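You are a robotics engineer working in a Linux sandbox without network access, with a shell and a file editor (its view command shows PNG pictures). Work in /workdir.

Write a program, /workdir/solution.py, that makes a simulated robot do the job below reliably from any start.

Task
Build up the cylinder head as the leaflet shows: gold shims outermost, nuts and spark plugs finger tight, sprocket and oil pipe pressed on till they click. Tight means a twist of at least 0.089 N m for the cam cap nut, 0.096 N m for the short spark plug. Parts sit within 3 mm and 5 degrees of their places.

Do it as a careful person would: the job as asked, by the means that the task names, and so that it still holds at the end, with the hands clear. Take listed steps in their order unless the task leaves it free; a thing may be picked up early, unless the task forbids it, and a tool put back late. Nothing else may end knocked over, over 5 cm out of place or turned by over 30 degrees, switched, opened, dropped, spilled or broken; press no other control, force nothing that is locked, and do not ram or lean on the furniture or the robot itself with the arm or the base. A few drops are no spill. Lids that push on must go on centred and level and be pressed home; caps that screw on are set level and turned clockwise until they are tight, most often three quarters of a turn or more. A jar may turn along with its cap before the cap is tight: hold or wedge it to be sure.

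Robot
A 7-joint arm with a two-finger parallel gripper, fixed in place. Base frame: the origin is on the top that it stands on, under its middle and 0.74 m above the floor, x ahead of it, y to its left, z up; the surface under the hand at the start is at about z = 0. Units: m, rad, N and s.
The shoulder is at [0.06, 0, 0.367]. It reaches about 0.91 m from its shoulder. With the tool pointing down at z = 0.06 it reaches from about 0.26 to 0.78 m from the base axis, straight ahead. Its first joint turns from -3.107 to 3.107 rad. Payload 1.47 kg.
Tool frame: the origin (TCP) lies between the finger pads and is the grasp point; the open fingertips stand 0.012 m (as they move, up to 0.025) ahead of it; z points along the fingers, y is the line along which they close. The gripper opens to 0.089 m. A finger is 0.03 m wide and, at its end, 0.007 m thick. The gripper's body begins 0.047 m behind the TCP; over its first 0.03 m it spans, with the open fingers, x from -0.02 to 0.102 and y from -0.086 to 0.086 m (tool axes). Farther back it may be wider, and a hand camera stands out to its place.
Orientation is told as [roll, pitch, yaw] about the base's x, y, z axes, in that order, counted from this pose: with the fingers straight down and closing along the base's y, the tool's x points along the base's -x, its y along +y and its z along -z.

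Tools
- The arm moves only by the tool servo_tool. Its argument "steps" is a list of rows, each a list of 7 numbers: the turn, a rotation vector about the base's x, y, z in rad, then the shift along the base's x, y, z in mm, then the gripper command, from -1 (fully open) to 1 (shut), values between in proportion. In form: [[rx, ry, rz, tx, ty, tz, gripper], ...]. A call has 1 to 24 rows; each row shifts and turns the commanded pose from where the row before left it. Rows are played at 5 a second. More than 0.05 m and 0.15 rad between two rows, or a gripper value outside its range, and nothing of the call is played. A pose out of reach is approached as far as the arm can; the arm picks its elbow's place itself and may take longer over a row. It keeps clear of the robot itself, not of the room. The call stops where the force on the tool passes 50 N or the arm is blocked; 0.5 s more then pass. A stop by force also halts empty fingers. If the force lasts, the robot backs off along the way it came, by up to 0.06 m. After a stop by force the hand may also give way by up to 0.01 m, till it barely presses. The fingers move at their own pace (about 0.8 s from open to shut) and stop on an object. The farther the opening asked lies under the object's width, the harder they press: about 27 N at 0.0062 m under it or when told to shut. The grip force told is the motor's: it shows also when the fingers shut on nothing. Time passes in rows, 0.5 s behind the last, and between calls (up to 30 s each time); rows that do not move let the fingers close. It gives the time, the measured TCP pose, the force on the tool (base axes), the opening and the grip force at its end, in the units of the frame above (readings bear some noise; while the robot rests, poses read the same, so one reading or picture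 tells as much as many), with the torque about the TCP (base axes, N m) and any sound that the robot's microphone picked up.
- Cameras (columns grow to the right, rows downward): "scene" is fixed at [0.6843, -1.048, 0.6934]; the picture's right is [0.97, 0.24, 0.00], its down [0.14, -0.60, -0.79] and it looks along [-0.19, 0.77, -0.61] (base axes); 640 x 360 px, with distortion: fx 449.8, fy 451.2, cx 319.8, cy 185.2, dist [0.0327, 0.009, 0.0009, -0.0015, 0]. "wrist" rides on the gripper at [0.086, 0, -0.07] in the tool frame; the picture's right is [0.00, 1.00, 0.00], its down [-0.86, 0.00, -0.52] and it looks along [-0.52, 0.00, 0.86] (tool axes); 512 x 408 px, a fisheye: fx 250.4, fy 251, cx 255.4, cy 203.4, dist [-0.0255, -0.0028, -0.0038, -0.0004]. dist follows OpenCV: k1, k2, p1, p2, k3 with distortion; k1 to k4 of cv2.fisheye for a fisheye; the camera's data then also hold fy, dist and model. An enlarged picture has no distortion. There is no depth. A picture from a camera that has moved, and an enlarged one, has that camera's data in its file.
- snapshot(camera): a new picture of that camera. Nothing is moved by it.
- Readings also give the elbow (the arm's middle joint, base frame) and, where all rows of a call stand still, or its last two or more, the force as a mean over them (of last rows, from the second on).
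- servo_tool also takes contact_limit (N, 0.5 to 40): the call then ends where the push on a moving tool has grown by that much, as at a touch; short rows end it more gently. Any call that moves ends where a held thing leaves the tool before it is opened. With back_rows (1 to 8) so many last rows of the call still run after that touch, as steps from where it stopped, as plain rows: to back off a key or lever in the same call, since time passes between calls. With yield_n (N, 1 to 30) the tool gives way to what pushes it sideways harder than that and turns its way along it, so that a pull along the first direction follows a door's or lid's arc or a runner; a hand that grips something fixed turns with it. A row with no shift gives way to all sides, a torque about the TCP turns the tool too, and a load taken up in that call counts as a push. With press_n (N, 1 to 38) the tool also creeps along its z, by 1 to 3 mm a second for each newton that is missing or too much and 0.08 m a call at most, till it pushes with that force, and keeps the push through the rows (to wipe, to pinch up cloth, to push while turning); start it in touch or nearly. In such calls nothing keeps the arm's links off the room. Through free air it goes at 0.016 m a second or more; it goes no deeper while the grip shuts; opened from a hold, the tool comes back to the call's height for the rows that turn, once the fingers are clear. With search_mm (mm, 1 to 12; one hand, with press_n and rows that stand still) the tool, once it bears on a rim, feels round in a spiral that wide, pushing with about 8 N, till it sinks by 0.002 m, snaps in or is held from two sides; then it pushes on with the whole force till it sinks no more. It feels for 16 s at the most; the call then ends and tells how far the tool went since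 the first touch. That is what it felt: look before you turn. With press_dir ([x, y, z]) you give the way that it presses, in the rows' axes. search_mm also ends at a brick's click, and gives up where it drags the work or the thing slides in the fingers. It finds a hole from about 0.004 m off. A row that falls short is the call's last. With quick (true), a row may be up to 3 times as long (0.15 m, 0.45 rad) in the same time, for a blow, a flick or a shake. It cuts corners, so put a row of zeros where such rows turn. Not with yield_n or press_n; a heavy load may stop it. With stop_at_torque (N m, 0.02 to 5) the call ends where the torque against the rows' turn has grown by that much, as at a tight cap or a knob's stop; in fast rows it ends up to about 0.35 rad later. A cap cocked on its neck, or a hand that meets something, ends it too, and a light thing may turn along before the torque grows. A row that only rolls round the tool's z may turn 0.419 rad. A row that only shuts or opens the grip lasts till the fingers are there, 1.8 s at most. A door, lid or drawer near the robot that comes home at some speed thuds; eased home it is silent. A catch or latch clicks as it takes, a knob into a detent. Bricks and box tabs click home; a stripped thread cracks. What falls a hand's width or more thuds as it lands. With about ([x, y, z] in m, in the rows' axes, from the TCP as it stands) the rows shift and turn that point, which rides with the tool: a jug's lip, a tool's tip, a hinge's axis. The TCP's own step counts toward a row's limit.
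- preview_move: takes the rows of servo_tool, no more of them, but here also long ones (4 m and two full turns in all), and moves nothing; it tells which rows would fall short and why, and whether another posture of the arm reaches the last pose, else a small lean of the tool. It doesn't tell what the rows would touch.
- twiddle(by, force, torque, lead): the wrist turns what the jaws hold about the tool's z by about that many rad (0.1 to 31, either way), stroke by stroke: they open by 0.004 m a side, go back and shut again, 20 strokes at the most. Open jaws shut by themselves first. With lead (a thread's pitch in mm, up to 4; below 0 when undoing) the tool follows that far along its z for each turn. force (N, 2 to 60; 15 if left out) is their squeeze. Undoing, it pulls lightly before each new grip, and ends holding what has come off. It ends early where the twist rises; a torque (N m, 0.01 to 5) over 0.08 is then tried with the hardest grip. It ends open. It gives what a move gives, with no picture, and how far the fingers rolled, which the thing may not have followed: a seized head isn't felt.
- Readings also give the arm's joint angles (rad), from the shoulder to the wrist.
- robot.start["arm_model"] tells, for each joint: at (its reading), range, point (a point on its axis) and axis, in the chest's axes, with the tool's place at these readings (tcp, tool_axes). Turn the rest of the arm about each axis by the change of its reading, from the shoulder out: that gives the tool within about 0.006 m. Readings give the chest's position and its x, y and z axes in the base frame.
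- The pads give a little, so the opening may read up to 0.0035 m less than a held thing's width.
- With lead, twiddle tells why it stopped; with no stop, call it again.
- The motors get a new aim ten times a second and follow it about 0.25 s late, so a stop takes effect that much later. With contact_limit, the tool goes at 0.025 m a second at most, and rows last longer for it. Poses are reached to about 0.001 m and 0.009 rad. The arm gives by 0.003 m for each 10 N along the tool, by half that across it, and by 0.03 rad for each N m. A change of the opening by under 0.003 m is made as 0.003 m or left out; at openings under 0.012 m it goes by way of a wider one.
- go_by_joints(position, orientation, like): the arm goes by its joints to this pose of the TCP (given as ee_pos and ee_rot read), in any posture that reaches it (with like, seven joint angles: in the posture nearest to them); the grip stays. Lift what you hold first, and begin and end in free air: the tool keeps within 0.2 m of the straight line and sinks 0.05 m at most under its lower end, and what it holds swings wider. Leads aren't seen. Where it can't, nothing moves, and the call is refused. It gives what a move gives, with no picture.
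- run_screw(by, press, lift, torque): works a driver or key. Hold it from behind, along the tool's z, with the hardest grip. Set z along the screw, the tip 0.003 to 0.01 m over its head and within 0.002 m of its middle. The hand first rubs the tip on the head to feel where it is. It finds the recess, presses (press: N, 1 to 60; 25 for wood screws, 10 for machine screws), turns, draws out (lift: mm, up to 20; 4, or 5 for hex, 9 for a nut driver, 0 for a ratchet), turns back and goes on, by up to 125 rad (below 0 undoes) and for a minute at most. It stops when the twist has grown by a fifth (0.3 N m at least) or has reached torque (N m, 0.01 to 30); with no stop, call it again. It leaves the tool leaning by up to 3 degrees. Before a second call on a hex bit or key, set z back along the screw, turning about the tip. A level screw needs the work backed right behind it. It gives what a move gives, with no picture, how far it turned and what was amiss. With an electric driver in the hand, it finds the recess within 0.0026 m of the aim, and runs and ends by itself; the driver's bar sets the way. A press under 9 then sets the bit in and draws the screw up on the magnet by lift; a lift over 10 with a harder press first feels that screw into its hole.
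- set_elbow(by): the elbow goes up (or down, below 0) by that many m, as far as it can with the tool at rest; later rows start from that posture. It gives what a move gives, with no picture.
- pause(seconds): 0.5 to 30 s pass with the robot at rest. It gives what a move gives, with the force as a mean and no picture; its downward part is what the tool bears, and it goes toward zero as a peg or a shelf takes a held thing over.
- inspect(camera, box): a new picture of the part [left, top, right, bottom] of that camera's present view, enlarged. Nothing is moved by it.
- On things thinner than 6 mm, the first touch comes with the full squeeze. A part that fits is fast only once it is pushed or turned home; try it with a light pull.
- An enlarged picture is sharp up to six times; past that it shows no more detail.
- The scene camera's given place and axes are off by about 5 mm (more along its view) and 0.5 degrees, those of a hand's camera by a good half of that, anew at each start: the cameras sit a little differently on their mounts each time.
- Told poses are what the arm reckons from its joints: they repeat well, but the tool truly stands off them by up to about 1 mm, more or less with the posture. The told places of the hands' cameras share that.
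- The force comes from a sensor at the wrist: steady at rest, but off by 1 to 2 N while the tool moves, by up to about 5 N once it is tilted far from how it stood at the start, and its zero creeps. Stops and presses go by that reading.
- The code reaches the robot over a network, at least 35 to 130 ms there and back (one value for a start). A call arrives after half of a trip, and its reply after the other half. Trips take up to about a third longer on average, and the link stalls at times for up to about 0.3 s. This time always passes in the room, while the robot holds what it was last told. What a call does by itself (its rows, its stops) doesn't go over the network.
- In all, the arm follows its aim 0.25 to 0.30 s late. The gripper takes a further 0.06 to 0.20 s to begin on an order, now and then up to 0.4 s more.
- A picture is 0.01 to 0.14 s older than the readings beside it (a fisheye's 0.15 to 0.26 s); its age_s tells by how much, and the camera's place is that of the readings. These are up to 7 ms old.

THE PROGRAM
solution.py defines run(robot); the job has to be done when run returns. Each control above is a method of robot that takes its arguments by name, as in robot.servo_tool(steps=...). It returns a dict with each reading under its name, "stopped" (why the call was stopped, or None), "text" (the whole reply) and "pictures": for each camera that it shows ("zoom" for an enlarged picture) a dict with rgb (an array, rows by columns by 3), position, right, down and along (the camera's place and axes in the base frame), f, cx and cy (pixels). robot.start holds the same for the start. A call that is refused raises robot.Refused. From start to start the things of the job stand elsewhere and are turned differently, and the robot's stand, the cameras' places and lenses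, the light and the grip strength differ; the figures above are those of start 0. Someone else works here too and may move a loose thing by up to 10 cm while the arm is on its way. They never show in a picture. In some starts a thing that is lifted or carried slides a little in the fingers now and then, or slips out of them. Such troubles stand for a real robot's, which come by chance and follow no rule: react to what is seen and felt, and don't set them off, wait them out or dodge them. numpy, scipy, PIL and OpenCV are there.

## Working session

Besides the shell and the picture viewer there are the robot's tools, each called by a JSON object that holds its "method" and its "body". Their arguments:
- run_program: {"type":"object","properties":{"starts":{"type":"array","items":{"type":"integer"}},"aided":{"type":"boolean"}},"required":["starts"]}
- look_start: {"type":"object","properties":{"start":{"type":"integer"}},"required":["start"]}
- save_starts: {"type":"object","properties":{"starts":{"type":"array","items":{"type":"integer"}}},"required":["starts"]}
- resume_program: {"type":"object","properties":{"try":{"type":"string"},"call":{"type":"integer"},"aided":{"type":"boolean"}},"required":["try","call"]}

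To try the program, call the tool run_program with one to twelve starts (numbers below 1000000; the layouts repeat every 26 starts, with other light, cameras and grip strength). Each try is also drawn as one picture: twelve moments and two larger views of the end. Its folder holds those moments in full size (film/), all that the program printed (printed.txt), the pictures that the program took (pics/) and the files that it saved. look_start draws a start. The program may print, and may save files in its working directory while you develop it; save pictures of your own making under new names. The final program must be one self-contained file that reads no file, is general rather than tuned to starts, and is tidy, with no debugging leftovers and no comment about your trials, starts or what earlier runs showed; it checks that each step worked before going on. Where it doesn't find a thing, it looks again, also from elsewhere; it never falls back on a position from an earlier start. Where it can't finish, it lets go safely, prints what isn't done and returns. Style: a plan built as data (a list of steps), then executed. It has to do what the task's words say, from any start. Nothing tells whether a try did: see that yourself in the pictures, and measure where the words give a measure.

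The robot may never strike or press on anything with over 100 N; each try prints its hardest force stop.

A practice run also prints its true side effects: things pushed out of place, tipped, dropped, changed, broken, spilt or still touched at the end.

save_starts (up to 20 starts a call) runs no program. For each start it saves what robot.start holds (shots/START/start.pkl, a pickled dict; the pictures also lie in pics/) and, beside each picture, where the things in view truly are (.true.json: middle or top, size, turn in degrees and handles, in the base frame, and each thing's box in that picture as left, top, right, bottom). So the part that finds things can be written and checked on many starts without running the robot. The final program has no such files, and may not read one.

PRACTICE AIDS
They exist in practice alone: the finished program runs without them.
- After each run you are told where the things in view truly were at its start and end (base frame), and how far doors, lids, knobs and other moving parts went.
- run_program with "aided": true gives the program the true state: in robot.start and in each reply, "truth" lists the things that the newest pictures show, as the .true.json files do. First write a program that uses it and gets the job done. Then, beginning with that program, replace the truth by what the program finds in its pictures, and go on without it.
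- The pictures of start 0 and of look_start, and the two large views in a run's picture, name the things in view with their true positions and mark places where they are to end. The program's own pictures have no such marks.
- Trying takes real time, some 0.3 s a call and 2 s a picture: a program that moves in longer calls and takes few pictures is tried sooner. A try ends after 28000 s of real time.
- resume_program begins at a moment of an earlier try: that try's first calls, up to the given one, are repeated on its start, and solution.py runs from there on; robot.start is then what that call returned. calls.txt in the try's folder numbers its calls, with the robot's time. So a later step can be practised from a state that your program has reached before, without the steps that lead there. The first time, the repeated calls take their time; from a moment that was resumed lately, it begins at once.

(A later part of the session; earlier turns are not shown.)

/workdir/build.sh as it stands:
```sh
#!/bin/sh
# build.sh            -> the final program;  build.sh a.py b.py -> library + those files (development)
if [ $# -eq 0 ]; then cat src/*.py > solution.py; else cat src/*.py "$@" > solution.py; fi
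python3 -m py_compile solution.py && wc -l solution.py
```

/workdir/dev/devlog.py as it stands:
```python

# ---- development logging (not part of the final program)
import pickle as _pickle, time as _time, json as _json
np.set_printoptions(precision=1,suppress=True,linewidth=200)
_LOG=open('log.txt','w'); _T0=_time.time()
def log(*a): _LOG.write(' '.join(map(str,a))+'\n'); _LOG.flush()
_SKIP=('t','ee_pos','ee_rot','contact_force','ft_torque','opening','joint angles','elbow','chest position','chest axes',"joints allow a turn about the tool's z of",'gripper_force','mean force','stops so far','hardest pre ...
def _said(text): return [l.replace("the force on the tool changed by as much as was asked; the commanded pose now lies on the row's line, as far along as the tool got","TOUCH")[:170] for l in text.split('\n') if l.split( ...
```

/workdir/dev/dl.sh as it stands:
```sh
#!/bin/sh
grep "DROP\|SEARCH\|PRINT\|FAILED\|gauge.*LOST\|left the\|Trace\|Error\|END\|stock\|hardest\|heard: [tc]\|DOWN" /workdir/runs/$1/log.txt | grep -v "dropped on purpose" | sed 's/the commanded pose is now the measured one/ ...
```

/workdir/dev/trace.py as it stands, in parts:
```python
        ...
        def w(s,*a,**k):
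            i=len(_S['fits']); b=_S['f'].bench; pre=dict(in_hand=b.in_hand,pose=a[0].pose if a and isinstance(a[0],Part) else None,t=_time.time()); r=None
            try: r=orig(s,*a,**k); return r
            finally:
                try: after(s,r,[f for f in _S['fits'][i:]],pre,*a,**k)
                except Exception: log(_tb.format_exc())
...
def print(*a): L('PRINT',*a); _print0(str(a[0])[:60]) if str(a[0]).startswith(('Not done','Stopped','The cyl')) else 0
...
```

```bash
cd /workdir; awk '$1>=1535 && $1<=1740' runs/034_start24/log.txt | sed 's/the commanded pose is now the measured one//' | cut -c1-200 | grep -v "route\|verify" | head -70
```

```text
1539.6   track True 0.70 len312 moved (-0.3,0.3,-0.0) 
1544.0   grip w10.7 0.54 dhand(-0.8,0.7,0.4) (0.0,-0.1,-0.0) 
1552.5   seat 0.54/0.75 slid (1.6,0.2,0.6) dhand(1.6,0.2,0.6) (-0.0,4.7,-0.0) head 0.88 (-0.6,0.2,-0.1) off (-2.3,-0.5,26.4) 
1553.8   seat 0.74/0.75 slid (-0.1,0.1,0.1) dhand(-0.0,0.0,-0.0) (-0.0,0.0,-0.0) head 0.79 (-0.3,0.6,0.1) off (0.5,-0.3,14.9) 
1556.3    said ['stopped in row 3: TOUCH'] at (65.9,-74.3,125.9) F (-0.6,-0.2,0.9) w10.7
1556.3   push False gap 13.1 aside 0.6 F (-0.6,-0.2,0.9)
1559.1   seat 0.61/0.62 slid (-2.5,0.0,2.3) dhand(-0.0,0.0,0.0) (0.0,-0.0,-0.0) head 0.82 (0.2,0.1,0.0) off (-0.5,-0.0,24.9) 
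1560.4   seat 0.67/0.67 slid (-2.4,-0.0,2.3) dhand(0.0,0.0,0.0) (-0.0,-0.0,-0.0) head 0.85 (0.3,-0.1,0.0) off (0.2,0.9,14.9) 
1563.0    said ['stopped in row 3: TOUCH'] at (66.8,-72.6,125.7) F (-1.2,-0.4,1.3) w10.7
1564.1    said ['stopped in row 3: TOUCH'] at (66.9,-72.6,125.6) F (-1.0,0.4,1.3) w10.7
1564.1   push False gap 13.0 aside 2.2 F (-1.0,0.4,1.3)
1566.9   seat 0.61/0.63 slid (-2.4,-0.0,2.5) dhand(-0.0,0.0,-0.0) (-0.0,-0.0,-0.0) head 0.82 (0.0,0.6,0.0) off (0.4,-0.7,24.9) 
1568.2   seat 0.61/0.63 slid (-2.5,-0.1,2.5) dhand(-0.0,0.0,-0.0) (0.0,-0.0,0.0) head 0.84 (-0.4,0.5,0.1) off (-0.5,-1.0,13.9) 
1570.8    said ['stopped in row 3: TOUCH'] at (66.4,-75.5,125.8) F (-0.6,0.0,1.1) w10.7
1571.9    said ['stopped in row 3: TOUCH'] at (66.7,-75.4,125.8) F (-0.4,0.1,1.5) w10.7
1571.9   push False gap 13.1 aside 1.2 F (-0.4,0.1,1.5)
1574.7   seat 0.65/0.69 slid (-2.4,-0.0,2.5) dhand(0.0,-0.0,0.0) (-0.0,-0.0,-0.0) head 0.84 (0.3,-0.1,0.0) off (0.3,-0.9,25.5) 
1576.0   seat 0.59/0.63 slid (-1.7,0.0,-0.7) dhand(-0.0,0.0,-0.0) (-0.0,-0.0,-0.0) head 0.85 (0.2,0.2,-0.0) off (1.5,0.3,13.8) 
1578.5    said ['stopped in row 3: TOUCH'] at (68.3,-74.5,125.7) F (-0.3,0.1,1.0) w10.7
1579.5    said ['stopped in row 2: TOUCH'] at (68.4,-74.6,125.7) F (-0.2,-0.3,1.3) w10.7
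1579.5   push False gap 11.3 aside 1.0 F (-0.2,-0.3,1.3)
1582.3   seat 0.62/0.65 slid (-2.4,-0.1,2.5) dhand(-0.0,-0.0,-0.0) (-0.0,-0.0,-0.0) head 0.81 (0.0,0.6,-0.0) off (-0.3,-1.0,24.7) 
1583.7   seat 0.67/0.66 slid (-2.3,-0.1,2.4) dhand(0.0,-0.0,0.0) (0.0,-0.0,0.0) head 0.86 (-0.2,0.1,0.0) off (-0.3,0.7,14.1) 
1585.0   seat 0.67/0.68 slid (-2.3,-0.0,2.5) dhand(0.0,0.0,0.0) (0.0,-0.0,0.0) head 0.83 (-0.3,0.4,0.0) off (-1.7,-0.7,14.6) 
1587.5    said ['stopped in row 3: TOUCH'] at (65.2,-73.8,125.6) F (-0.3,0.3,1.0) w10.7
1588.6    said ['stopped in row 3: TOUCH'] at (65.2,-73.7,125.5) F (-0.5,0.6,1.4) w10.7
1588.6   push False gap 11.0 aside 1.6 F (-0.5,0.6,1.4)
1588.6 PRINT plug at (50, -64): it does not go in
1602.5   set down 0.47/0.61/0.49/0.53/0.42/0.58/0.47/0.52
1602.5   unwind 1.79 -1.02 -2.40 1.43 -0.61 1.40 0.30
1609.6   unwound -0.82 -0.07 -0.03 2.07 -0.00 1.15 -0.06 7.1s
1615.2 examine plug True (-157.6,114.6,25.5)z-0.01 moved (3.5,-1.7,0.1) ev 131 129 132 137 47 41 es 129/0.69 128/0.69 126/0.68 121/0.67 21/0.45 -0/0.40 
1615.2 PLAN plug at (50, -64) (-157.6,114.6,25.5)z-0.01 seat c2.7 w10 -30/0 o20 > 59/0 o18 at (70.5,-69.5,119.7) 0s
1619.2   track True 0.72 len307 moved (-0.3,0.7,-0.0) 
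1623.6   grip w10.7 0.72 dhand(-0.4,1.0,0.2) (-0.0,0.2,-0.1) 
1630.0   seat 0.63/0.75 slid (1.9,-0.1,0.7) dhand(1.8,-0.1,0.7) (-0.0,4.0,-0.1) head 0.84 (-0.3,0.1,0.2) off (-1.6,-0.4,25.7) 
1631.4   seat 0.72/0.72 slid (0.1,-0.0,-0.2) dhand(-0.0,-0.0,-0.0) (-0.0,0.0,-0.0) head 0.86 (-0.5,0.4,0.2) off (0.1,-0.7,14.8) 
1633.8    said ['stopped in row 3: TOUCH'] at (68.5,-69.1,127.3) F (-0.4,0.3,0.9) w10.7
1633.8   push False gap 11.3 aside 0.5 F (-0.4,0.3,0.9)
1636.7   seat 0.64/0.77 slid (-0.0,-0.0,0.4) dhand(0.0,-0.0,0.1) (-0.0,-0.0,-0.0) head 0.89 (-1.0,0.4,0.1) off (0.2,-1.1,24.4) 
1638.0   seat 0.57/0.72 slid (-0.0,0.0,0.4) dhand(0.0,0.0,0.0) (-0.0,-0.0,-0.0) head 0.84 (-0.5,0.1,0.1) off (-0.3,1.5,14.5) 
1640.5    said ['stopped in row 3: TOUCH'] at (68.5,-67.8,127.0) F (-0.5,0.0,1.0) w10.7
1641.6    said ['stopped in row 3: TOUCH'] at (68.8,-67.7,127.1) F (-0.6,0.2,1.5) w10.7
1641.6   push False gap 11.1 aside 2.1 F (-0.6,0.2,1.5)
1644.6   seat 0.62/0.68 slid (-1.8,-0.1,-1.1) dhand(0.0,-0.0,0.0) (-0.0,-0.0,-0.0) head 0.86 (-0.3,0.3,0.1) off (0.7,-0.8,25.1) 
1646.0   seat 0.55/0.66 slid (0.0,-0.0,0.6) dhand(0.0,0.0,0.0) (-0.0,-0.0,-0.0) head 0.86 (-0.3,0.4,0.0) off (-0.4,-2.1,14.4) 
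1647.3   seat 0.60/0.68 slid (-0.1,-0.1,0.2) dhand(0.0,0.0,0.0) (0.0,-0.0,0.0) head 0.84 (-0.6,0.2,0.2) off (0.8,-1.1,14.1) 
1648.6   seat 0.61/0.68 slid (-0.0,-0.0,0.3) dhand(0.0,-0.0,0.0) (-0.0,-0.0,-0.0) head 0.87 (-0.5,0.3,0.1) off (-1.2,-1.0,14.1) 
1651.3    said ['stopped in row 4: TOUCH'] at (69.4,-70.9,127.2) F (-0.6,0.2,1.2) w10.7
1652.4    said ['stopped in row 3: TOUCH'] at (69.4,-71.1,127.2) F (-0.6,0.6,1.4) w10.7
1652.4   push False gap 11.3 aside 1.5 F (-0.6,0.6,1.4)
1655.2   seat 0.57/0.66 slid (-1.9,-0.1,-1.2) dhand(-0.0,0.1,-0.0) (0.0,-0.0,0.0) head 0.88 (-0.4,0.5,0.0) off (0.4,0.0,24.6) 
1656.6   seat 0.51/0.69 slid (2.0,-0.1,1.5) dhand(2.0,-0.2,1.5) (-0.0,3.4,-0.1) head 0.82 (0.0,-0.3,0.1) off (-0.9,0.6,15.1) 
1657.9   seat 0.61/0.65 slid (-4.1,0.0,-3.0) dhand(0.0,-0.0,0.0) (-0.0,-0.0,-0.0) head 0.85 (-1.1,0.6,0.2) off (1.9,-0.2,15.0) 
1660.4    said ['stopped in row 3: TOUCH'] at (70.2,-69.8,128.2) F (-0.8,-0.4,1.1) w10.7
1661.5    said ['stopped in row 3: TOUCH'] at (70.5,-69.7,128.1) F (-0.5,0.0,1.3) w10.7
1661.5   push False gap 11.5 aside 1.5 F (-0.5,0.0,1.3)
1664.3   seat 0.55/0.68 slid (-2.2,-0.0,-1.7) dhand(-2.2,-0.0,-1.7) (-0.1,-6.4,-0.1) head 0.85 (-0.5,0.4,0.0) off (2.6,-1.7,24.1) 
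1665.7   seat 0.57/0.64 slid (2.0,0.0,1.6) dhand(0.0,0.0,0.0) (-0.0,-0.0,-0.0) head 0.83 (-0.2,0.4,-0.0) off (-1.3,0.8,15.1) 
1668.3    said ['stopped in row 3: TOUCH'] at (69.0,-70.1,126.0) F (-0.5,-0.4,1.4) w10.7
1669.3    said ['stopped in row 2: TOUCH'] at (69.2,-70.1,126.0) F (-0.4,-0.4,1.8) w10.7
1669.3   push False gap 11.3 aside 1.7 F (-0.4,-0.4,1.8)
1669.3 PRINT plug at (50, -64): it does not go in
1683.5   set down 0.60/0.61/0.58/0.46/0.60/0.75/0.46/0.63
1688.7 examine plug True (423.9,-53.0,10.4)z0.00 moved (4.9,1.3,-0.0) ev 77 147 142 131 84 43 es 18/0.44 125/0.68 129/0.69 118/0.66 31/0.47 11/0.42 
1688.7 PLAN plug at (50, -64) (423.9,-53.0,10.4)z0.00 seat c2.9 w23 -29/0 o33 > 59/0 o31 at (68.3,-74.6,86.7) 1s
1694.4   track True 0.75 len317 moved (-0.3,0.0,-0.0) 
1698.8   grip w23.5 0.74 dhand(-1.6,0.3,0.7) (-0.1,-0.0,-0.2) 
1706.8    said ['out of reach, approached as far as the arm can: row 1'] at (85.7,-73.1,140.0) F (-0.7,0.0,-0.1) w23.5
1708.3   seat 0.59/0.64 slid (-0.6,0.0,-1.7) dhand(-0.0,0.0,-0.0) (0.0,-0.0,0.0) head 0.85 (-0.1,-0.1,0.1) off (0.3,-0.3,24.4) 
```

```bash
cd /workdir; cat > dev/stat.py <<'E'
import glob,re,sys,collections
C=collections.defaultdict(lambda:[0,0,0,0])
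for f in sorted(glob.glob('/workdir/runs/0*_start*/log.txt')):
    n=int(f.split('/')[-2][:3])
    if n<int(sys.argv[1]): continue
    cur=None
    for l in open(f):
        m=re.search(r'PLAN (\w+( \w+)?) at \(.*?\) \(.*?\)z(\S+) (seat|DOWN|NONE)(?: c\S+ w(\d+) (\S+) o\d+ > (\S+))?',l)
        if m:
            cur=None
            if m.group(4)=='seat':
                cur=(m.group(1),m.group(5),'lean' if abs(int(m.group(7).split('/')[0]))>25 else 'up'); C[cur][0]+=1
        elif cur and 'push False' in l: C[cur][1]+=1
        elif cur and 'does not go in' in l: C[cur][2]+=1
        elif cur and 'PRINT' in l and 'purpose' not in l and 'built' not in l and 'slipped' not in l: C[cur][3]+=1
for k in sorted(C): print(k,'plans, failed pushes, not in, other:',C[k])
E
python3 dev/stat.py 26
```

```text
('blue shim', '22', 'up') plans, failed pushes, not in, other: [59, 0, 0, 4]
('camshaft', '17', 'up') plans, failed pushes, not in, other: [39, 0, 0, 11]
('cap', '18', 'lean') plans, failed pushes, not in, other: [4, 0, 0, 1]
('cap', '18', 'up') plans, failed pushes, not in, other: [6, 1, 0, 0]
('cap', '64', 'up') plans, failed pushes, not in, other: [43, 0, 0, 2]
('gold shim', '22', 'up') plans, failed pushes, not in, other: [51, 0, 0, 1]
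('nut', '13', 'up') plans, failed pushes, not in, other: [99, 0, 0, 11]
('nut', '15', 'up') plans, failed pushes, not in, other: [5, 0, 0, 0]
('oil pipe', '12', 'up') plans, failed pushes, not in, other: [24, 0, 0, 0]
('oil pipe', '51', 'lean') plans, failed pushes, not in, other: [1, 0, 0, 0]
('plug', '10', 'lean') plans, failed pushes, not in, other: [30, 14, 2, 4]
('plug', '10', 'up') plans, failed pushes, not in, other: [3, 0, 0, 0]
('plug', '12', 'lean') plans, failed pushes, not in, other: [20, 1, 0, 2]
('plug', '12', 'up') plans, failed pushes, not in, other: [38, 0, 0, 1]
('plug', '23', 'lean') plans, failed pushes, not in, other: [1, 0, 0, 0]
('spacer', '28', 'up') plans, failed pushes, not in, other: [22, 0, 0, 0]
('sprocket', '55', 'lean') plans, failed pushes, not in, other: [3, 0, 0, 0]
('sprocket', '55', 'up') plans, failed pushes, not in, other: [20, 0, 0, 0]
('tappet', '27', 'up') plans, failed pushes, not in, other: [114, 2, 0, 8]
```

```bash
cd /workdir; rm -rf /tmp/src_036; cp -r src /tmp/src_036; ./build.sh dev/devlog.py dev/trace.py; df -h /workdir | tail -1
```

```text
2451 solution.py
/dev/vda        252G  5.3G   76G   7% /
```

{"method": "run_program", "body": {"starts": [52,53,55,56,65,68,71,73], "aided": true}}

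```text
start 52: the program ran to its end; ended at 1567 s after 584 calls; force stops 0; side effects: none; picture: runs/036_start52/film.png
truly, at the start (base frame, m): bucket tappet middle [0.363, -0.364, 0.027], turned 53.0 degrees; gold valve shim middle [0.485, -0.575, 0.025], turned 90.0 degrees; bucket tappet middle [0.399, -0.431, 0.027], turned -159.0 degrees; blue valve shim middle [0.485, -0.528, 0.025], turned 90.0 degrees; bucket tappet middle [0.6, -0.578, 0.012], turned -180.0 degrees; blue valve shim middle [0.485, -0.434, 0.025], turned 90.0 degrees; bucket tappet middle [0.599, -0.196, 0.012], turned -115.0 degrees; gold valve shim middle [0.485, -0.481, 0.025], turned 90.0 degrees; twin camshaft middle [0.327, -0.251, 0.075], turned -109.0 degrees; cam bearing cap middle [0.32, -0.576, 0.025], turned 58.0 degrees; cam bearing cap middle [0.444, -0.474, 0.025], turned -1.0 degrees; thrust spacer middle [0.455, -0.045, 0.035], turned -180.0 degrees; cam cap nut middle [0.403, -0.584, 0.022], turned 7.0 degrees; cam cap nut middle [0.448, -0.53, 0.022], turned 177.0 degrees; cam cap nut middle [0.36, -0.309, 0.022], turned -101.0 degrees; cam cap nut middle [0.523, -0.399, 0.022], turned -141.0 degrees
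truly, at the end (base frame, m): bucket tappet middle [0.458, -0.348, 0.075], turned -17.0 degrees; bucket tappet middle [0.457, -0.291, 0.075], turned 162.0 degrees; bucket tappet middle [0.457, -0.191, 0.075], turned 107.0 degrees; bucket tappet middle [0.457, -0.248, 0.075], turned 164.0 degrees; twin camshaft middle [0.458, -0.251, 0.103], turned 0.0 degrees; cam bearing cap middle [0.458, -0.319, 0.112], turned 90.0 degrees; cam bearing cap middle [0.457, -0.219, 0.112], turned -90.0 degrees; thrust spacer middle [0.457, -0.161, 0.102], turned 0.0 degrees; cam cap nut middle [0.48, -0.219, 0.125], turned -166.0 degrees; cam cap nut middle [0.481, -0.319, 0.125], turned -107.0 degrees; cam cap nut middle [0.434, -0.22, 0.125], turned 72.0 degrees; cam cap nut middle [0.435, -0.32, 0.125], turned -36.0 degrees; cam sprocket middle [0.457, -0.148, 0.103], turned -1.0 degrees; copper oil pipe middle [0.423, -0.27, 0.095], turned 90.0 degrees; short spark plug middle [0.522, -0.319, 0.085], turned -25.0 degrees; short spark plug middle [0.521, -0.219, 0.085], turned -25.0 degrees
The cylinder head is built up.

start 53: the program ran to its end; ended at 1901 s after 791 calls; force stops 0; side effects: none; picture: runs/036_start53/film.png
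truly, at the start (base frame, m): bucket tappet middle [0.395, -0.503, 0.027], turned -99.0 degrees; gold valve shim middle [0.485, -0.575, 0.025], turned 90.0 degrees; bucket tappet middle [0.369, -0.332, 0.027], turned 49.0 degrees; blue valve shim middle [0.485, -0.528, 0.025], turned 90.0 degrees; bucket tappet middle [0.299, -0.379, 0.027], turned -2.0 degrees; blue valve shim middle [0.485, -0.434, 0.025], turned 90.0 degrees; bucket tappet middle [0.583, -0.269, 0.027], turned 125.0 degrees; gold valve shim middle [0.485, -0.481, 0.025], turned 90.0 degrees; twin camshaft middle [0.327, -0.251, 0.075], turned -79.0 degrees; cam bearing cap middle [0.44, -0.428, 0.025], turned -4.0 degrees; cam bearing cap middle [0.313, -0.45, 0.025], turned 8.0 degrees; thrust spacer middle [0.455, -0.045, 0.035], turned -180.0 degrees; cam cap nut middle [0.399, -0.621, 0.007], turned -153.0 degrees; cam cap nut middle [0.438, -0.604, 0.022], turned -146.0 degrees; cam cap nut middle [0.365, -0.402, 0.022], turned 87.0 degrees; cam cap nut middle [0.593, -0.15, 0.007], turned 89.0 degrees
truly, at the end (base frame, m): bucket tappet middle [0.457, -0.347, 0.075], turned -130.0 degrees; gold valve shim middle [0.458, -0.347, 0.088], turned 61.0 degrees; bucket tappet middle [0.457, -0.291, 0.075], turned -16.0 degrees; bucket tappet middle [0.458, -0.247, 0.075], turned 29.0 degrees; blue valve shim middle [0.459, -0.248, 0.088], turned 45.0 degrees; bucket tappet middle [0.458, -0.191, 0.075], turned 63.0 degrees; twin camshaft middle [0.458, -0.251, 0.103], turned 0.0 degrees; cam bearing cap middle [0.457, -0.22, 0.112], turned 90.0 degrees; cam bearing cap middle [0.457, -0.319, 0.112], turned 90.0 degrees; thrust spacer middle [0.458, -0.161, 0.102], turned 0.0 degrees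; cam cap nut middle [0.435, -0.219, 0.125], turned -150.0 degrees; cam cap nut middle [0.481, -0.319, 0.125], turned -48.0 degrees; cam cap nut middle [0.435, -0.319, 0.125], turned 117.0 degrees; cam cap nut middle [0.481, -0.219, 0.125], turned 134.0 degrees; cam sprocket middle [0.458, -0.148, 0.103], turned -180.0 degrees; copper oil pipe middle [0.423, -0.269, 0.095], turned 90.0 degrees
The cylinder head is built up.

start 55: the program ran to its end; ended at 1674 s after 658 calls; force stops 0; side effects: none; picture: runs/036_start55/film.png
truly, at the start (base frame, m): bucket tappet middle [0.357, -0.443, 0.027], turned 150.0 degrees; gold valve shim middle [0.485, -0.575, 0.025], turned 90.0 degrees; bucket tappet middle [0.347, -0.636, 0.013], turned 180.0 degrees; blue valve shim middle [0.485, -0.528, 0.025], turned 90.0 degrees; bucket tappet middle [0.605, -0.289, 0.012], turned -154.0 degrees; blue valve shim middle [0.485, -0.434, 0.025], turned 90.0 degrees; bucket tappet middle [0.364, -0.325, 0.027], turned 75.0 degrees; gold valve shim middle [0.485, -0.481, 0.025], turned 90.0 degrees; twin camshaft middle [0.327, -0.251, 0.075], turned -77.0 degrees; cam bearing cap middle [0.605, -0.533, 0.017], turned 38.0 degrees; cam bearing cap middle [0.6, -0.397, 0.02], turned -111.0 degrees; thrust spacer middle [0.455, -0.045, 0.035], turned -180.0 degrees; cam cap nut middle [0.388, -0.602, 0.022], turned 44.0 degrees; cam cap nut middle [0.404, -0.546, 0.022], turned 57.0 degrees; cam cap nut middle [0.572, -0.224, 0.022], turned 95.0 degrees; cam cap nut middle [0.291, -0.12, 0.022], turned -38.0 degrees
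truly, at the end (base frame, m): bucket tappet middle [0.458, -0.248, 0.075], turned 117.0 degrees; gold valve shim middle [0.458, -0.347, 0.088], turned 61.0 degrees; bucket tappet middle [0.458, -0.192, 0.075], turned -78.0 degrees; blue valve shim middle [0.458, -0.292, 0.088], turned 45.0 degrees; bucket tappet middle [0.457, -0.292, 0.075], turned 117.0 degrees; blue valve shim middle [0.458, -0.247, 0.088], turned 45.0 degrees; bucket tappet middle [0.457, -0.348, 0.075], turned 29.0 degrees; twin camshaft middle [0.458, -0.251, 0.103], turned -180.0 degrees; cam bearing cap middle [0.458, -0.22, 0.112], turned 90.0 degrees; cam bearing cap middle [0.458, -0.319, 0.112], turned -90.0 degrees; thrust spacer middle [0.457, -0.161, 0.102], turned -180.0 degrees; cam cap nut middle [0.481, -0.22, 0.125], turned 133.0 degrees; cam cap nut middle [0.435, -0.32, 0.125], turned 118.0 degrees; cam cap nut middle [0.435, -0.22, 0.125], turned 135.0 degrees; cam cap nut middle [0.481, -0.32, 0.125], turned 14.0 degrees; cam sprocket middle [0.457, -0.148, 0.103], turned -180.0 degrees
The cylinder head is built up.

start 56: the program ran to its end; ended at 1846 s after 718 calls; force stops 0; side effects: ch plug1 on the floor; picture: runs/036_start56/film.png
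truly, at the start (base frame, m): bucket tappet middle [0.651, 0.262, 0.012], turned 166.0 degrees; gold valve shim middle [0.535, 0.025, 0.025], turned 90.0 degrees; bucket tappet middle [0.352, 0.223, 0.027], turned -157.0 degrees; blue valve shim middle [0.535, 0.072, 0.025], turned 90.0 degrees; bucket tappet middle [0.417, 0.361, 0.027], turned -21.0 degrees; blue valve shim middle [0.535, 0.166, 0.025], turned 90.0 degrees; bucket tappet middle [0.413, 0.248, 0.027], turned -91.0 degrees; gold valve shim middle [0.535, 0.119, 0.025], turned 90.0 degrees; twin camshaft middle [0.377, 0.349, 0.075], turned -124.0 degrees; cam bearing cap middle [0.33, 0.004, 0.02], turned -123.0 degrees; cam bearing cap middle [0.395, 0.157, 0.025], turned -4.0 degrees; thrust spacer middle [0.505, 0.555, 0.035], turned -180.0 degrees; cam cap nut middle [0.504, 0.067, 0.022], turned 168.0 degrees; cam cap nut middle [0.475, 0.072, 0.022], turned 90.0 degrees; cam cap nut middle [0.354, 0.142, 0.022], turned 24.0 degrees; cam cap nut middle [0.351, 0.11, 0.022], turned -85.0 degrees
truly, at the end (base frame, m): bucket tappet middle [0.508, 0.352, 0.075], turned 93.0 degrees; gold valve shim middle [0.508, 0.252, 0.088], turned -180.0 degrees; bucket tappet middle [0.508, 0.308, 0.075], turned 24.0 degrees; blue valve shim middle [0.508, 0.307, 0.088], turned 163.0 degrees; bucket tappet middle [0.508, 0.408, 0.075], turned 69.0 degrees; blue valve shim middle [0.508, 0.352, 0.088], turned 135.0 degrees; bucket tappet middle [0.508, 0.252, 0.075], turned 10.0 degrees; twin camshaft middle [0.508, 0.348, 0.103], turned 0.0 degrees; cam bearing cap middle [0.508, 0.379, 0.112], turned -90.0 degrees; cam bearing cap middle [0.508, 0.279, 0.112], turned 90.0 degrees; thrust spacer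 middle [0.508, 0.438, 0.102], turned -180.0 degrees; cam cap nut middle [0.485, 0.28, 0.125], turned -108.0 degrees; cam cap nut middle [0.485, 0.38, 0.125], turned -153.0 degrees; cam cap nut middle [0.531, 0.38, 0.125], turned 105.0 degrees; cam cap nut middle [0.531, 0.28, 0.125], turned -46.0 degrees; cam sprocket middle [0.508, 0.451, 0.103], turned -179.0 degrees
Stopped: no plug was found.
Not done: plug at (50, -64)

start 65: the program ran to its end; ended at 729 s after 472 calls; force stops 0; side effects: ch cam is still touched; picture: runs/036_start65/film.png
truly, at the start (base frame, m): bucket tappet middle [0.559, -0.609, 0.013], turned -94.0 degrees; gold valve shim middle [0.435, -0.625, 0.025], turned 90.0 degrees; bucket tappet middle [0.553, -0.355, 0.012], turned 44.0 degrees; blue valve shim middle [0.435, -0.578, 0.025], turned 90.0 degrees; bucket tappet middle [0.562, -0.25, 0.013], turned -90.0 degrees; blue valve shim middle [0.435, -0.484, 0.025], turned 90.0 degrees; bucket tappet middle [0.324, -0.416, 0.027], turned -35.0 degrees; gold valve shim middle [0.435, -0.531, 0.025], turned 90.0 degrees; twin camshaft middle [0.277, -0.301, 0.075], turned -59.0 degrees; cam bearing cap middle [0.552, -0.541, 0.009], turned 102.0 degrees; cam bearing cap middle [0.252, -0.512, 0.025], turned 172.0 degrees; thrust spacer middle [0.405, -0.095, 0.035], turned -180.0 degrees; cam cap nut middle [0.375, -0.625, 0.022], turned 90.0 degrees; cam cap nut middle [0.388, -0.676, 0.007], turned 54.0 degrees; cam cap nut middle [0.398, -0.511, 0.022], turned 99.0 degrees; cam cap nut middle [0.532, -0.479, 0.022], turned 103.0 degrees
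truly, at the end (base frame, m): bucket tappet middle [0.408, -0.242, 0.075], turned -152.0 degrees; gold valve shim middle [0.409, -0.398, 0.088], turned 76.0 degrees; bucket tappet middle [0.408, -0.342, 0.075], turned -45.0 degrees; blue valve shim middle [0.408, -0.342, 0.088], turned 61.0 degrees; bucket tappet middle [0.408, -0.298, 0.075], turned 67.0 degrees; blue valve shim middle [0.408, -0.298, 0.088], turned -135.0 degrees; bucket tappet middle [0.408, -0.398, 0.075], turned 70.0 degrees; gold valve shim middle [0.409, -0.242, 0.088], turned 62.0 degrees; twin camshaft middle [0.575, -0.409, 0.39], turned -9.0 degrees; cam bearing cap middle [0.552, -0.541, 0.009], turned 102.0 degrees; cam bearing cap middle [0.252, -0.512, 0.025], turned 172.0 degrees; thrust spacer middle [0.405, -0.095, 0.035], turned 0.0 degrees; cam cap nut middle [0.375, -0.625, 0.022], turned 90.0 degrees; cam cap nut middle [0.388, -0.676, 0.007], turned 54.0 degrees; cam cap nut middle [0.398, -0.511, 0.022], turned 99.0 degrees; cam cap nut middle [0.532, -0.479, 0.022], turned 103.0 degrees
Stopped: too many tries came to nothing.
Not done: camshaft at (0, 0); cap at (-50, 0); cap at (50, 0

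start 68: the program ran to its end; ended at 1731 s after 657 calls; force stops 0; side effects: none; picture: runs/036_start68/film.png
truly, at the start (base frame, m): bucket tappet middle [0.447, 0.122, 0.027], turned 180.0 degrees; gold valve shim middle [0.385, 0.075, 0.025], turned 90.0 degrees; bucket tappet middle [0.195, 0.062, 0.027], turned -64.0 degrees; blue valve shim middle [0.385, 0.122, 0.025], turned 90.0 degrees; bucket tappet middle [0.513, 0.37, 0.013], turned 91.0 degrees; blue valve shim middle [0.385, 0.216, 0.025], turned 90.0 degrees; bucket tappet middle [0.328, 0.199, 0.027], turned -16.0 degrees; gold valve shim middle [0.385, 0.169, 0.025], turned 90.0 degrees; twin camshaft middle [0.227, 0.399, 0.075], turned -179.0 degrees; cam bearing cap middle [0.254, 0.21, 0.025], turned 77.0 degrees; cam bearing cap middle [0.25, 0.491, 0.025], turned 0.0 degrees; thrust spacer middle [0.355, 0.605, 0.035], turned -180.0 degrees; cam cap nut middle [0.279, 0.105, 0.022], turned -163.0 degrees; cam cap nut middle [0.261, 0.072, 0.022], turned 57.0 degrees; cam cap nut middle [0.472, 0.287, 0.022], turned 142.0 degrees; cam cap nut middle [0.279, 0.307, 0.022], turned -99.0 degrees
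truly, at the end (base frame, m): bucket tappet middle [0.358, 0.358, 0.075], turned -108.0 degrees; gold valve shim middle [0.357, 0.302, 0.088], turned 164.0 degrees; bucket tappet middle [0.358, 0.402, 0.075], turned 6.0 degrees; blue valve shim middle [0.358, 0.402, 0.088], turned 135.0 degrees; bucket tappet middle [0.358, 0.302, 0.075], turned 37.0 degrees; twin camshaft middle [0.358, 0.398, 0.103], turned 0.0 degrees; cam bearing cap middle [0.358, 0.429, 0.112], turned 90.0 degrees; cam bearing cap middle [0.357, 0.33, 0.112], turned -91.0 degrees; thrust spacer middle [0.358, 0.488, 0.102], turned -1.0 degrees; cam cap nut middle [0.335, 0.33, 0.125], turned -94.0 degrees; cam cap nut middle [0.381, 0.43, 0.125], turned 164.0 degrees; cam cap nut middle [0.381, 0.33, 0.125], turned -92.0 degrees; cam cap nut middle [0.335, 0.43, 0.125], turned -17.0 degrees; cam sprocket middle [0.358, 0.501, 0.103], turned 0.0 degrees; copper oil pipe middle [0.323, 0.38, 0.095], turned 90.0 degrees; short spark plug middle [0.422, 0.33, 0.085], turned -174.0 degrees
The cylinder head is built up.

start 71: the program ran to its end; ended at 1334 s after 595 calls; force stops 0; side effects: ch nut3 on the floor; picture: runs/036_start71/film.png
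truly, at the start (base frame, m): bucket tappet middle [0.317, 0.25, 0.027], turned -110.0 degrees; gold valve shim middle [0.435, 0.075, 0.025], turned 90.0 degrees; bucket tappet middle [0.528, 0.28, 0.027], turned 141.0 degrees; blue valve shim middle [0.435, 0.122, 0.025], turned 90.0 degrees; bucket tappet middle [0.555, 0.211, 0.012], turned -60.0 degrees; blue valve shim middle [0.435, 0.216, 0.025], turned 90.0 degrees; bucket tappet middle [0.257, 0.233, 0.027], turned 134.0 degrees; gold valve shim middle [0.435, 0.169, 0.025], turned 90.0 degrees; twin camshaft middle [0.277, 0.399, 0.075], turned -73.0 degrees; cam bearing cap middle [0.216, 0.049, 0.019], turned -79.0 degrees; cam bearing cap middle [0.325, 0.166, 0.025], turned -103.0 degrees; thrust spacer middle [0.405, 0.605, 0.035], turned -180.0 degrees; cam cap nut middle [0.324, 0.09, 0.022], turned -91.0 degrees; cam cap nut middle [0.374, 0.041, 0.022], turned 71.0 degrees; cam cap nut middle [0.518, 0.431, 0.022], turned 146.0 degrees; cam cap nut middle [0.534, 0.32, 0.022], turned -108.0 degrees
truly, at the end (base frame, m): bucket tappet middle [0.408, 0.458, 0.075], turned -96.0 degrees; gold valve shim middle [0.408, 0.302, 0.088], turned 164.0 degrees; bucket tappet middle [0.408, 0.302, 0.075], turned -157.0 degrees; bucket tappet middle [0.408, 0.358, 0.075], turned 29.0 degrees; blue valve shim middle [0.407, 0.402, 0.088], turned 135.0 degrees; bucket tappet middle [0.408, 0.402, 0.075], turned 163.0 degrees; twin camshaft middle [0.408, 0.398, 0.103], turned -180.0 degrees; cam bearing cap middle [0.408, 0.429, 0.113], turned -90.0 degrees; cam bearing cap middle [0.408, 0.33, 0.112], turned -90.0 degrees; thrust spacer middle [0.405, 0.605, 0.035], turned 0.0 degrees; cam cap nut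 middle [0.431, 0.33, 0.125], turned -17.0 degrees; cam cap nut middle [0.385, 0.33, 0.125], turned 12.0 degrees; cam cap nut middle [0.431, 0.43, 0.125], turned -91.0 degrees; cam sprocket middle [0.405, 0.67, 0.048], turned 0.0 degrees; copper oil pipe middle [0.31, 0.63, 0.047], turned 90.0 degrees; short spark plug middle [0.549, 0.482, 0.016], turned -93.0 degrees
Stopped: no nut was found.
Not done: nut at (50, 23); spacer at (108, 0); sprocket at (

start 73: the program ran to its end; ended at 1590 s after 603 calls; force stops 0; side effects: none; picture: runs/036_start73/film.png
truly, at the start (base frame, m): bucket tappet middle [0.329, -0.087, 0.013], turned -179.0 degrees; gold valve shim middle [0.485, -0.025, 0.025], turned 90.0 degrees; bucket tappet middle [0.543, 0.053, 0.027], turned -148.0 degrees; blue valve shim middle [0.485, 0.022, 0.025], turned 90.0 degrees; bucket tappet middle [0.521, 0.411, 0.027], turned 86.0 degrees; blue valve shim middle [0.485, 0.116, 0.025], turned 90.0 degrees; bucket tappet middle [0.351, 0.175, 0.027], turned -64.0 degrees; gold valve shim middle [0.485, 0.069, 0.025], turned 90.0 degrees; twin camshaft middle [0.327, 0.299, 0.075], turned -109.0 degrees; cam bearing cap middle [0.295, 0.114, 0.025], turned 101.0 degrees; cam bearing cap middle [0.571, -0.05, 0.025], turned -139.0 degrees; thrust spacer middle [0.455, 0.505, 0.035], turned -180.0 degrees; cam cap nut middle [0.442, -0.052, 0.022], turned 137.0 degrees; cam cap nut middle [0.374, 0.021, 0.022], turned 32.0 degrees; cam cap nut middle [0.604, 0.119, 0.007], turned -82.0 degrees; cam cap nut middle [0.291, 0.296, 0.022], turned 95.0 degrees
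truly, at the end (base frame, m): bucket tappet middle [0.457, 0.358, 0.075], turned 69.0 degrees; bucket tappet middle [0.458, 0.202, 0.075], turned -59.0 degrees; blue valve shim middle [0.458, 0.259, 0.088], turned -180.0 degrees; bucket tappet middle [0.457, 0.258, 0.075], turned 118.0 degrees; blue valve shim middle [0.458, 0.302, 0.088], turned 135.0 degrees; bucket tappet middle [0.457, 0.302, 0.075], turned 55.0 degrees; gold valve shim middle [0.457, 0.358, 0.088], turned 164.0 degrees; twin camshaft middle [0.458, 0.298, 0.103], turned 0.0 degrees; cam bearing cap middle [0.458, 0.23, 0.112], turned 90.0 degrees; cam bearing cap middle [0.457, 0.33, 0.112], turned -90.0 degrees; thrust spacer middle [0.457, 0.389, 0.102], turned 0.0 degrees; cam cap nut middle [0.481, 0.23, 0.125], turned -108.0 degrees; cam cap nut middle [0.48, 0.33, 0.125], turned 148.0 degrees; cam cap nut middle [0.435, 0.23, 0.125], turned -45.0 degrees; cam cap nut middle [0.434, 0.33, 0.125], turned 146.0 degrees; cam sprocket middle [0.457, 0.401, 0.103], turned 0.0 degrees
The cylinder head is built up.
```

```bash
cd /workdir; for s in 56 71 65; do echo "== $s"; dev/dl.sh 036_start$s 170 | grep -v "stock" | head -16; done
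```

```text
== 56
 769.5    said ['heard: thud', 'stopped in row 8: the held thing left the tool; '] at (-47.5,50.4,166.4) F (-1.1,0.3,0.0) w0.0
 769.5 PRINT nut at (50, -23): it slipped out of the fingers
 783.1 SEARCH nut False (-47.1,49.7,141.8)z1.00 pics 105 0.05/0.56(106.8,-0.3,103.4) 0.03/0.46(-25.1,-5.5,110.1) 0.03/0.46(123.8,0.2,101.8)  TRUE-est(-2.2,-26.2,-16.8) t0
1275.5 PLAN plug at (-50, -64) (258.8,-116.8,25.4)z0.00 DOWN c4.6 w13 27/0 o51 > 17/0 o53 at (-426.2,97.1,36.8) 14s
1297.2    said ['stopped in row 1: the held thing left the tool; '] at (229.3,-125.9,49.3) F (-1.2,-0.2,0.3) w0.0
1297.2 PRINT plug at (-50, -64): it slipped out of the fingers
1300.6    said ['heard: thud, thud'] at (164.4,87.4,173.5) F (-0.1,0.9,-0.4) w0.0
1304.2 PLAN plug at (-50, -64) (164.5,92.4,25.6)z-0.02 DOWN c1.2 w12 -1/0 o22 > 0/0 o22 at (-425.7,-75.9,30.0) 8s
1327.5    said ['heard: thud', 'stopped in row 20: the held thing left the tool; '] at (-425.6,-76.9,123.6) F (-0.4,0.4,0.1) w0.0
1327.5 PRINT plug at (-50, -64): it slipped out of the fingers
1414.7 SEARCH plug True (-3.5,-50.4,70.0)z-0.01 pics 166 0.12/0.60(-3.5,-50.4,70.0) 0.12/0.60(-3.5,-50.4,70.0) 0.12/0.60(-3.5,-50.4,70.0)  41s
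1414.7   gauge views 0 best 0.60 head 0.73/0.87/0.86/0.85/0.69/0.80/0.82 LOST
1414.7 PRINT plug at (-50, -64): it is not on its seat
1414.7 PLAN plug at (-50, -64) (-3.5,-50.4,70.0)z-0.01 DOWN c3.1 w74 4/0 o84 > 4/0 o84 at (-425.2,-26.0,24.2) 28s
1470.6 PLAN plug at (-50, -64) (259.3,-118.0,25.4)z-0.00 DOWN c4.4 w74 43/0 o82 > -1/0 o84 at (150.2,126.2,40.1) 12s
1514.3 PRINT plug at (-50, -64): it is not as it was
== 71
 398.5    said ['stopped in row 6: the held thing left the tool; '] at (-50.4,-23.7,169.3) F (-0.5,0.4,-0.8) w0.0
 398.5 PRINT nut at (-50, -23): it slipped out of the fingers
 399.8    said ['heard: thud, thud'] at (-50.5,-23.4,169.2) F (-0.1,0.5,-0.5) w19.9
 423.3 SEARCH nut False (-50.0,-23.0,133.5)z1.00 pics 88 0.05/0.57(-12.6,12.4,73.1) 0.04/0.53(95.9,-1.2,103.2) 0.02/0.45(-28.1,-3.5,109.4)  TRUE-est(100.9,-87.4,-111.5) t
 480.5   gauge views 0 best 0.91 head 0.80/0.87/0.88/0.88/0.80/0.85/0.78 LOST
 480.5 PRINT nut at (-50, -23): it is not on its seat
 670.4    said ['heard: thud', 'stopped in row 8: the held thing left the tool; '] at (-71.5,24.7,166.5) F (0.3,0.4,-0.6) w0.0
 670.4 PRINT nut at (-50, 23): it slipped out of the fingers
 686.5 SEARCH nut False (-71.3,24.5,142.2)z1.00 pics 118 0.03/0.55(95.1,1.3,104.4) 0.02/0.52(-24.2,-1.0,107.3) 0.01/0.42(97.3,-2.9,104.5)  TRUE-est(21.2,-47.9,-17.2) t0 4
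 755.7 PLAN nut at (-50, 23) (242.3,121.6,21.5)z0.00 DOWN c8.3 w15 0/0 o25 > 0/0 o25 at (-184.8,-91.8,42.5) 4s
 778.6 PRINT nut at (-50, 23): it is not as it was
 787.9 PLAN nut at (-50, 23) (50.9,-110.4,21.4)z1.00 DOWN c1.6 w13 0/0 o21 > 0/0 o23 at (-283.4,-105.8,43.0) 2s
 819.6 PLAN nut at (-50, 23) (-136.8,28.6,21.5)z1.00 DOWN c1.6 w13 -10/0 o23 > -9/0 o23 at (-420.0,-43.6,30.7) 3s
1218.7 SEARCH nut False (-0.0,0.0,6.5)z1.00 pics 175 0.06/0.54(-15.8,12.1,74.4) 0.03/0.69(100.0,-0.6,97.1) 0.03/0.50(106.9,-0.4,108.0)  TRUE-est(-50.2,22.5,118.5) t0 51s
1332.9 PRINT Stopped: no nut was found.
1334.2 PRINT Not done: nut at (50, 23); spacer at (108, 0); sprocket at (122, 0); oil pipe at (0, 35); plug at (-50, -64); plug at (50, -64)
== 65
 140.0 PLAN tappet at (22, 0) (69.5,-154.7,13.3)z0.00 DOWN c2.4 w27 -19/0 o37 > 50/0 o37 at (-231.4,99.9,49.5) 11s
 174.7 PLAN tappet at (22, 0) (-289.3,-149.3,13.6)z0.00 DOWN c8.5 w27 10/14 o37 > 9/0 o37 at (419.5,-37.9,34.2) 8s
 222.6    said ['heard: thud', 'stopped in row 4: the held thing left the tool; '] at (-205.0,81.9,185.1) F (-0.2,-0.4,0.0) w0.0
 222.6 PRINT tappet at (22, 0): it slipped out of the fingers
 239.2 PLAN tappet at (22, 0) (-242.2,103.0,28.5)z0.00 DOWN c2.4 w27 -19/0 o37 > 50/0 o37 at (-290.5,142.5,49.5) 13s
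 320.2 PLAN tappet at (78, 0) (420.8,-44.4,13.6)z0.00 DOWN c2.4 w27 -19/0 o37 > 50/0 o37 at (-275.1,215.0,34.5) 11s
 586.1 PRINT camshaft at (0, 0): it found no way there; nothing moved
 591.5 PRINT camshaft at (0, 0): it found no way there; nothing moved
 596.9 PRINT camshaft at (0, 0): it found no way there; nothing moved
 602.3 PRINT camshaft at (0, 0): it found no way there; nothing moved
 609.0 PRINT camshaft at (0, 0): it found no way there; nothing moved
 614.4 PRINT camshaft at (0, 0): it found no way there; nothing moved
 620.6 PRINT camshaft at (0, 0): it found no way there; nothing moved
 626.8 PRINT camshaft at (0, 0): it found no way there; nothing moved
 633.5 PRINT camshaft at (0, 0): it found no way there; nothing moved
 638.8 PRINT camshaft at (0, 0): it found no way there; nothing moved
```

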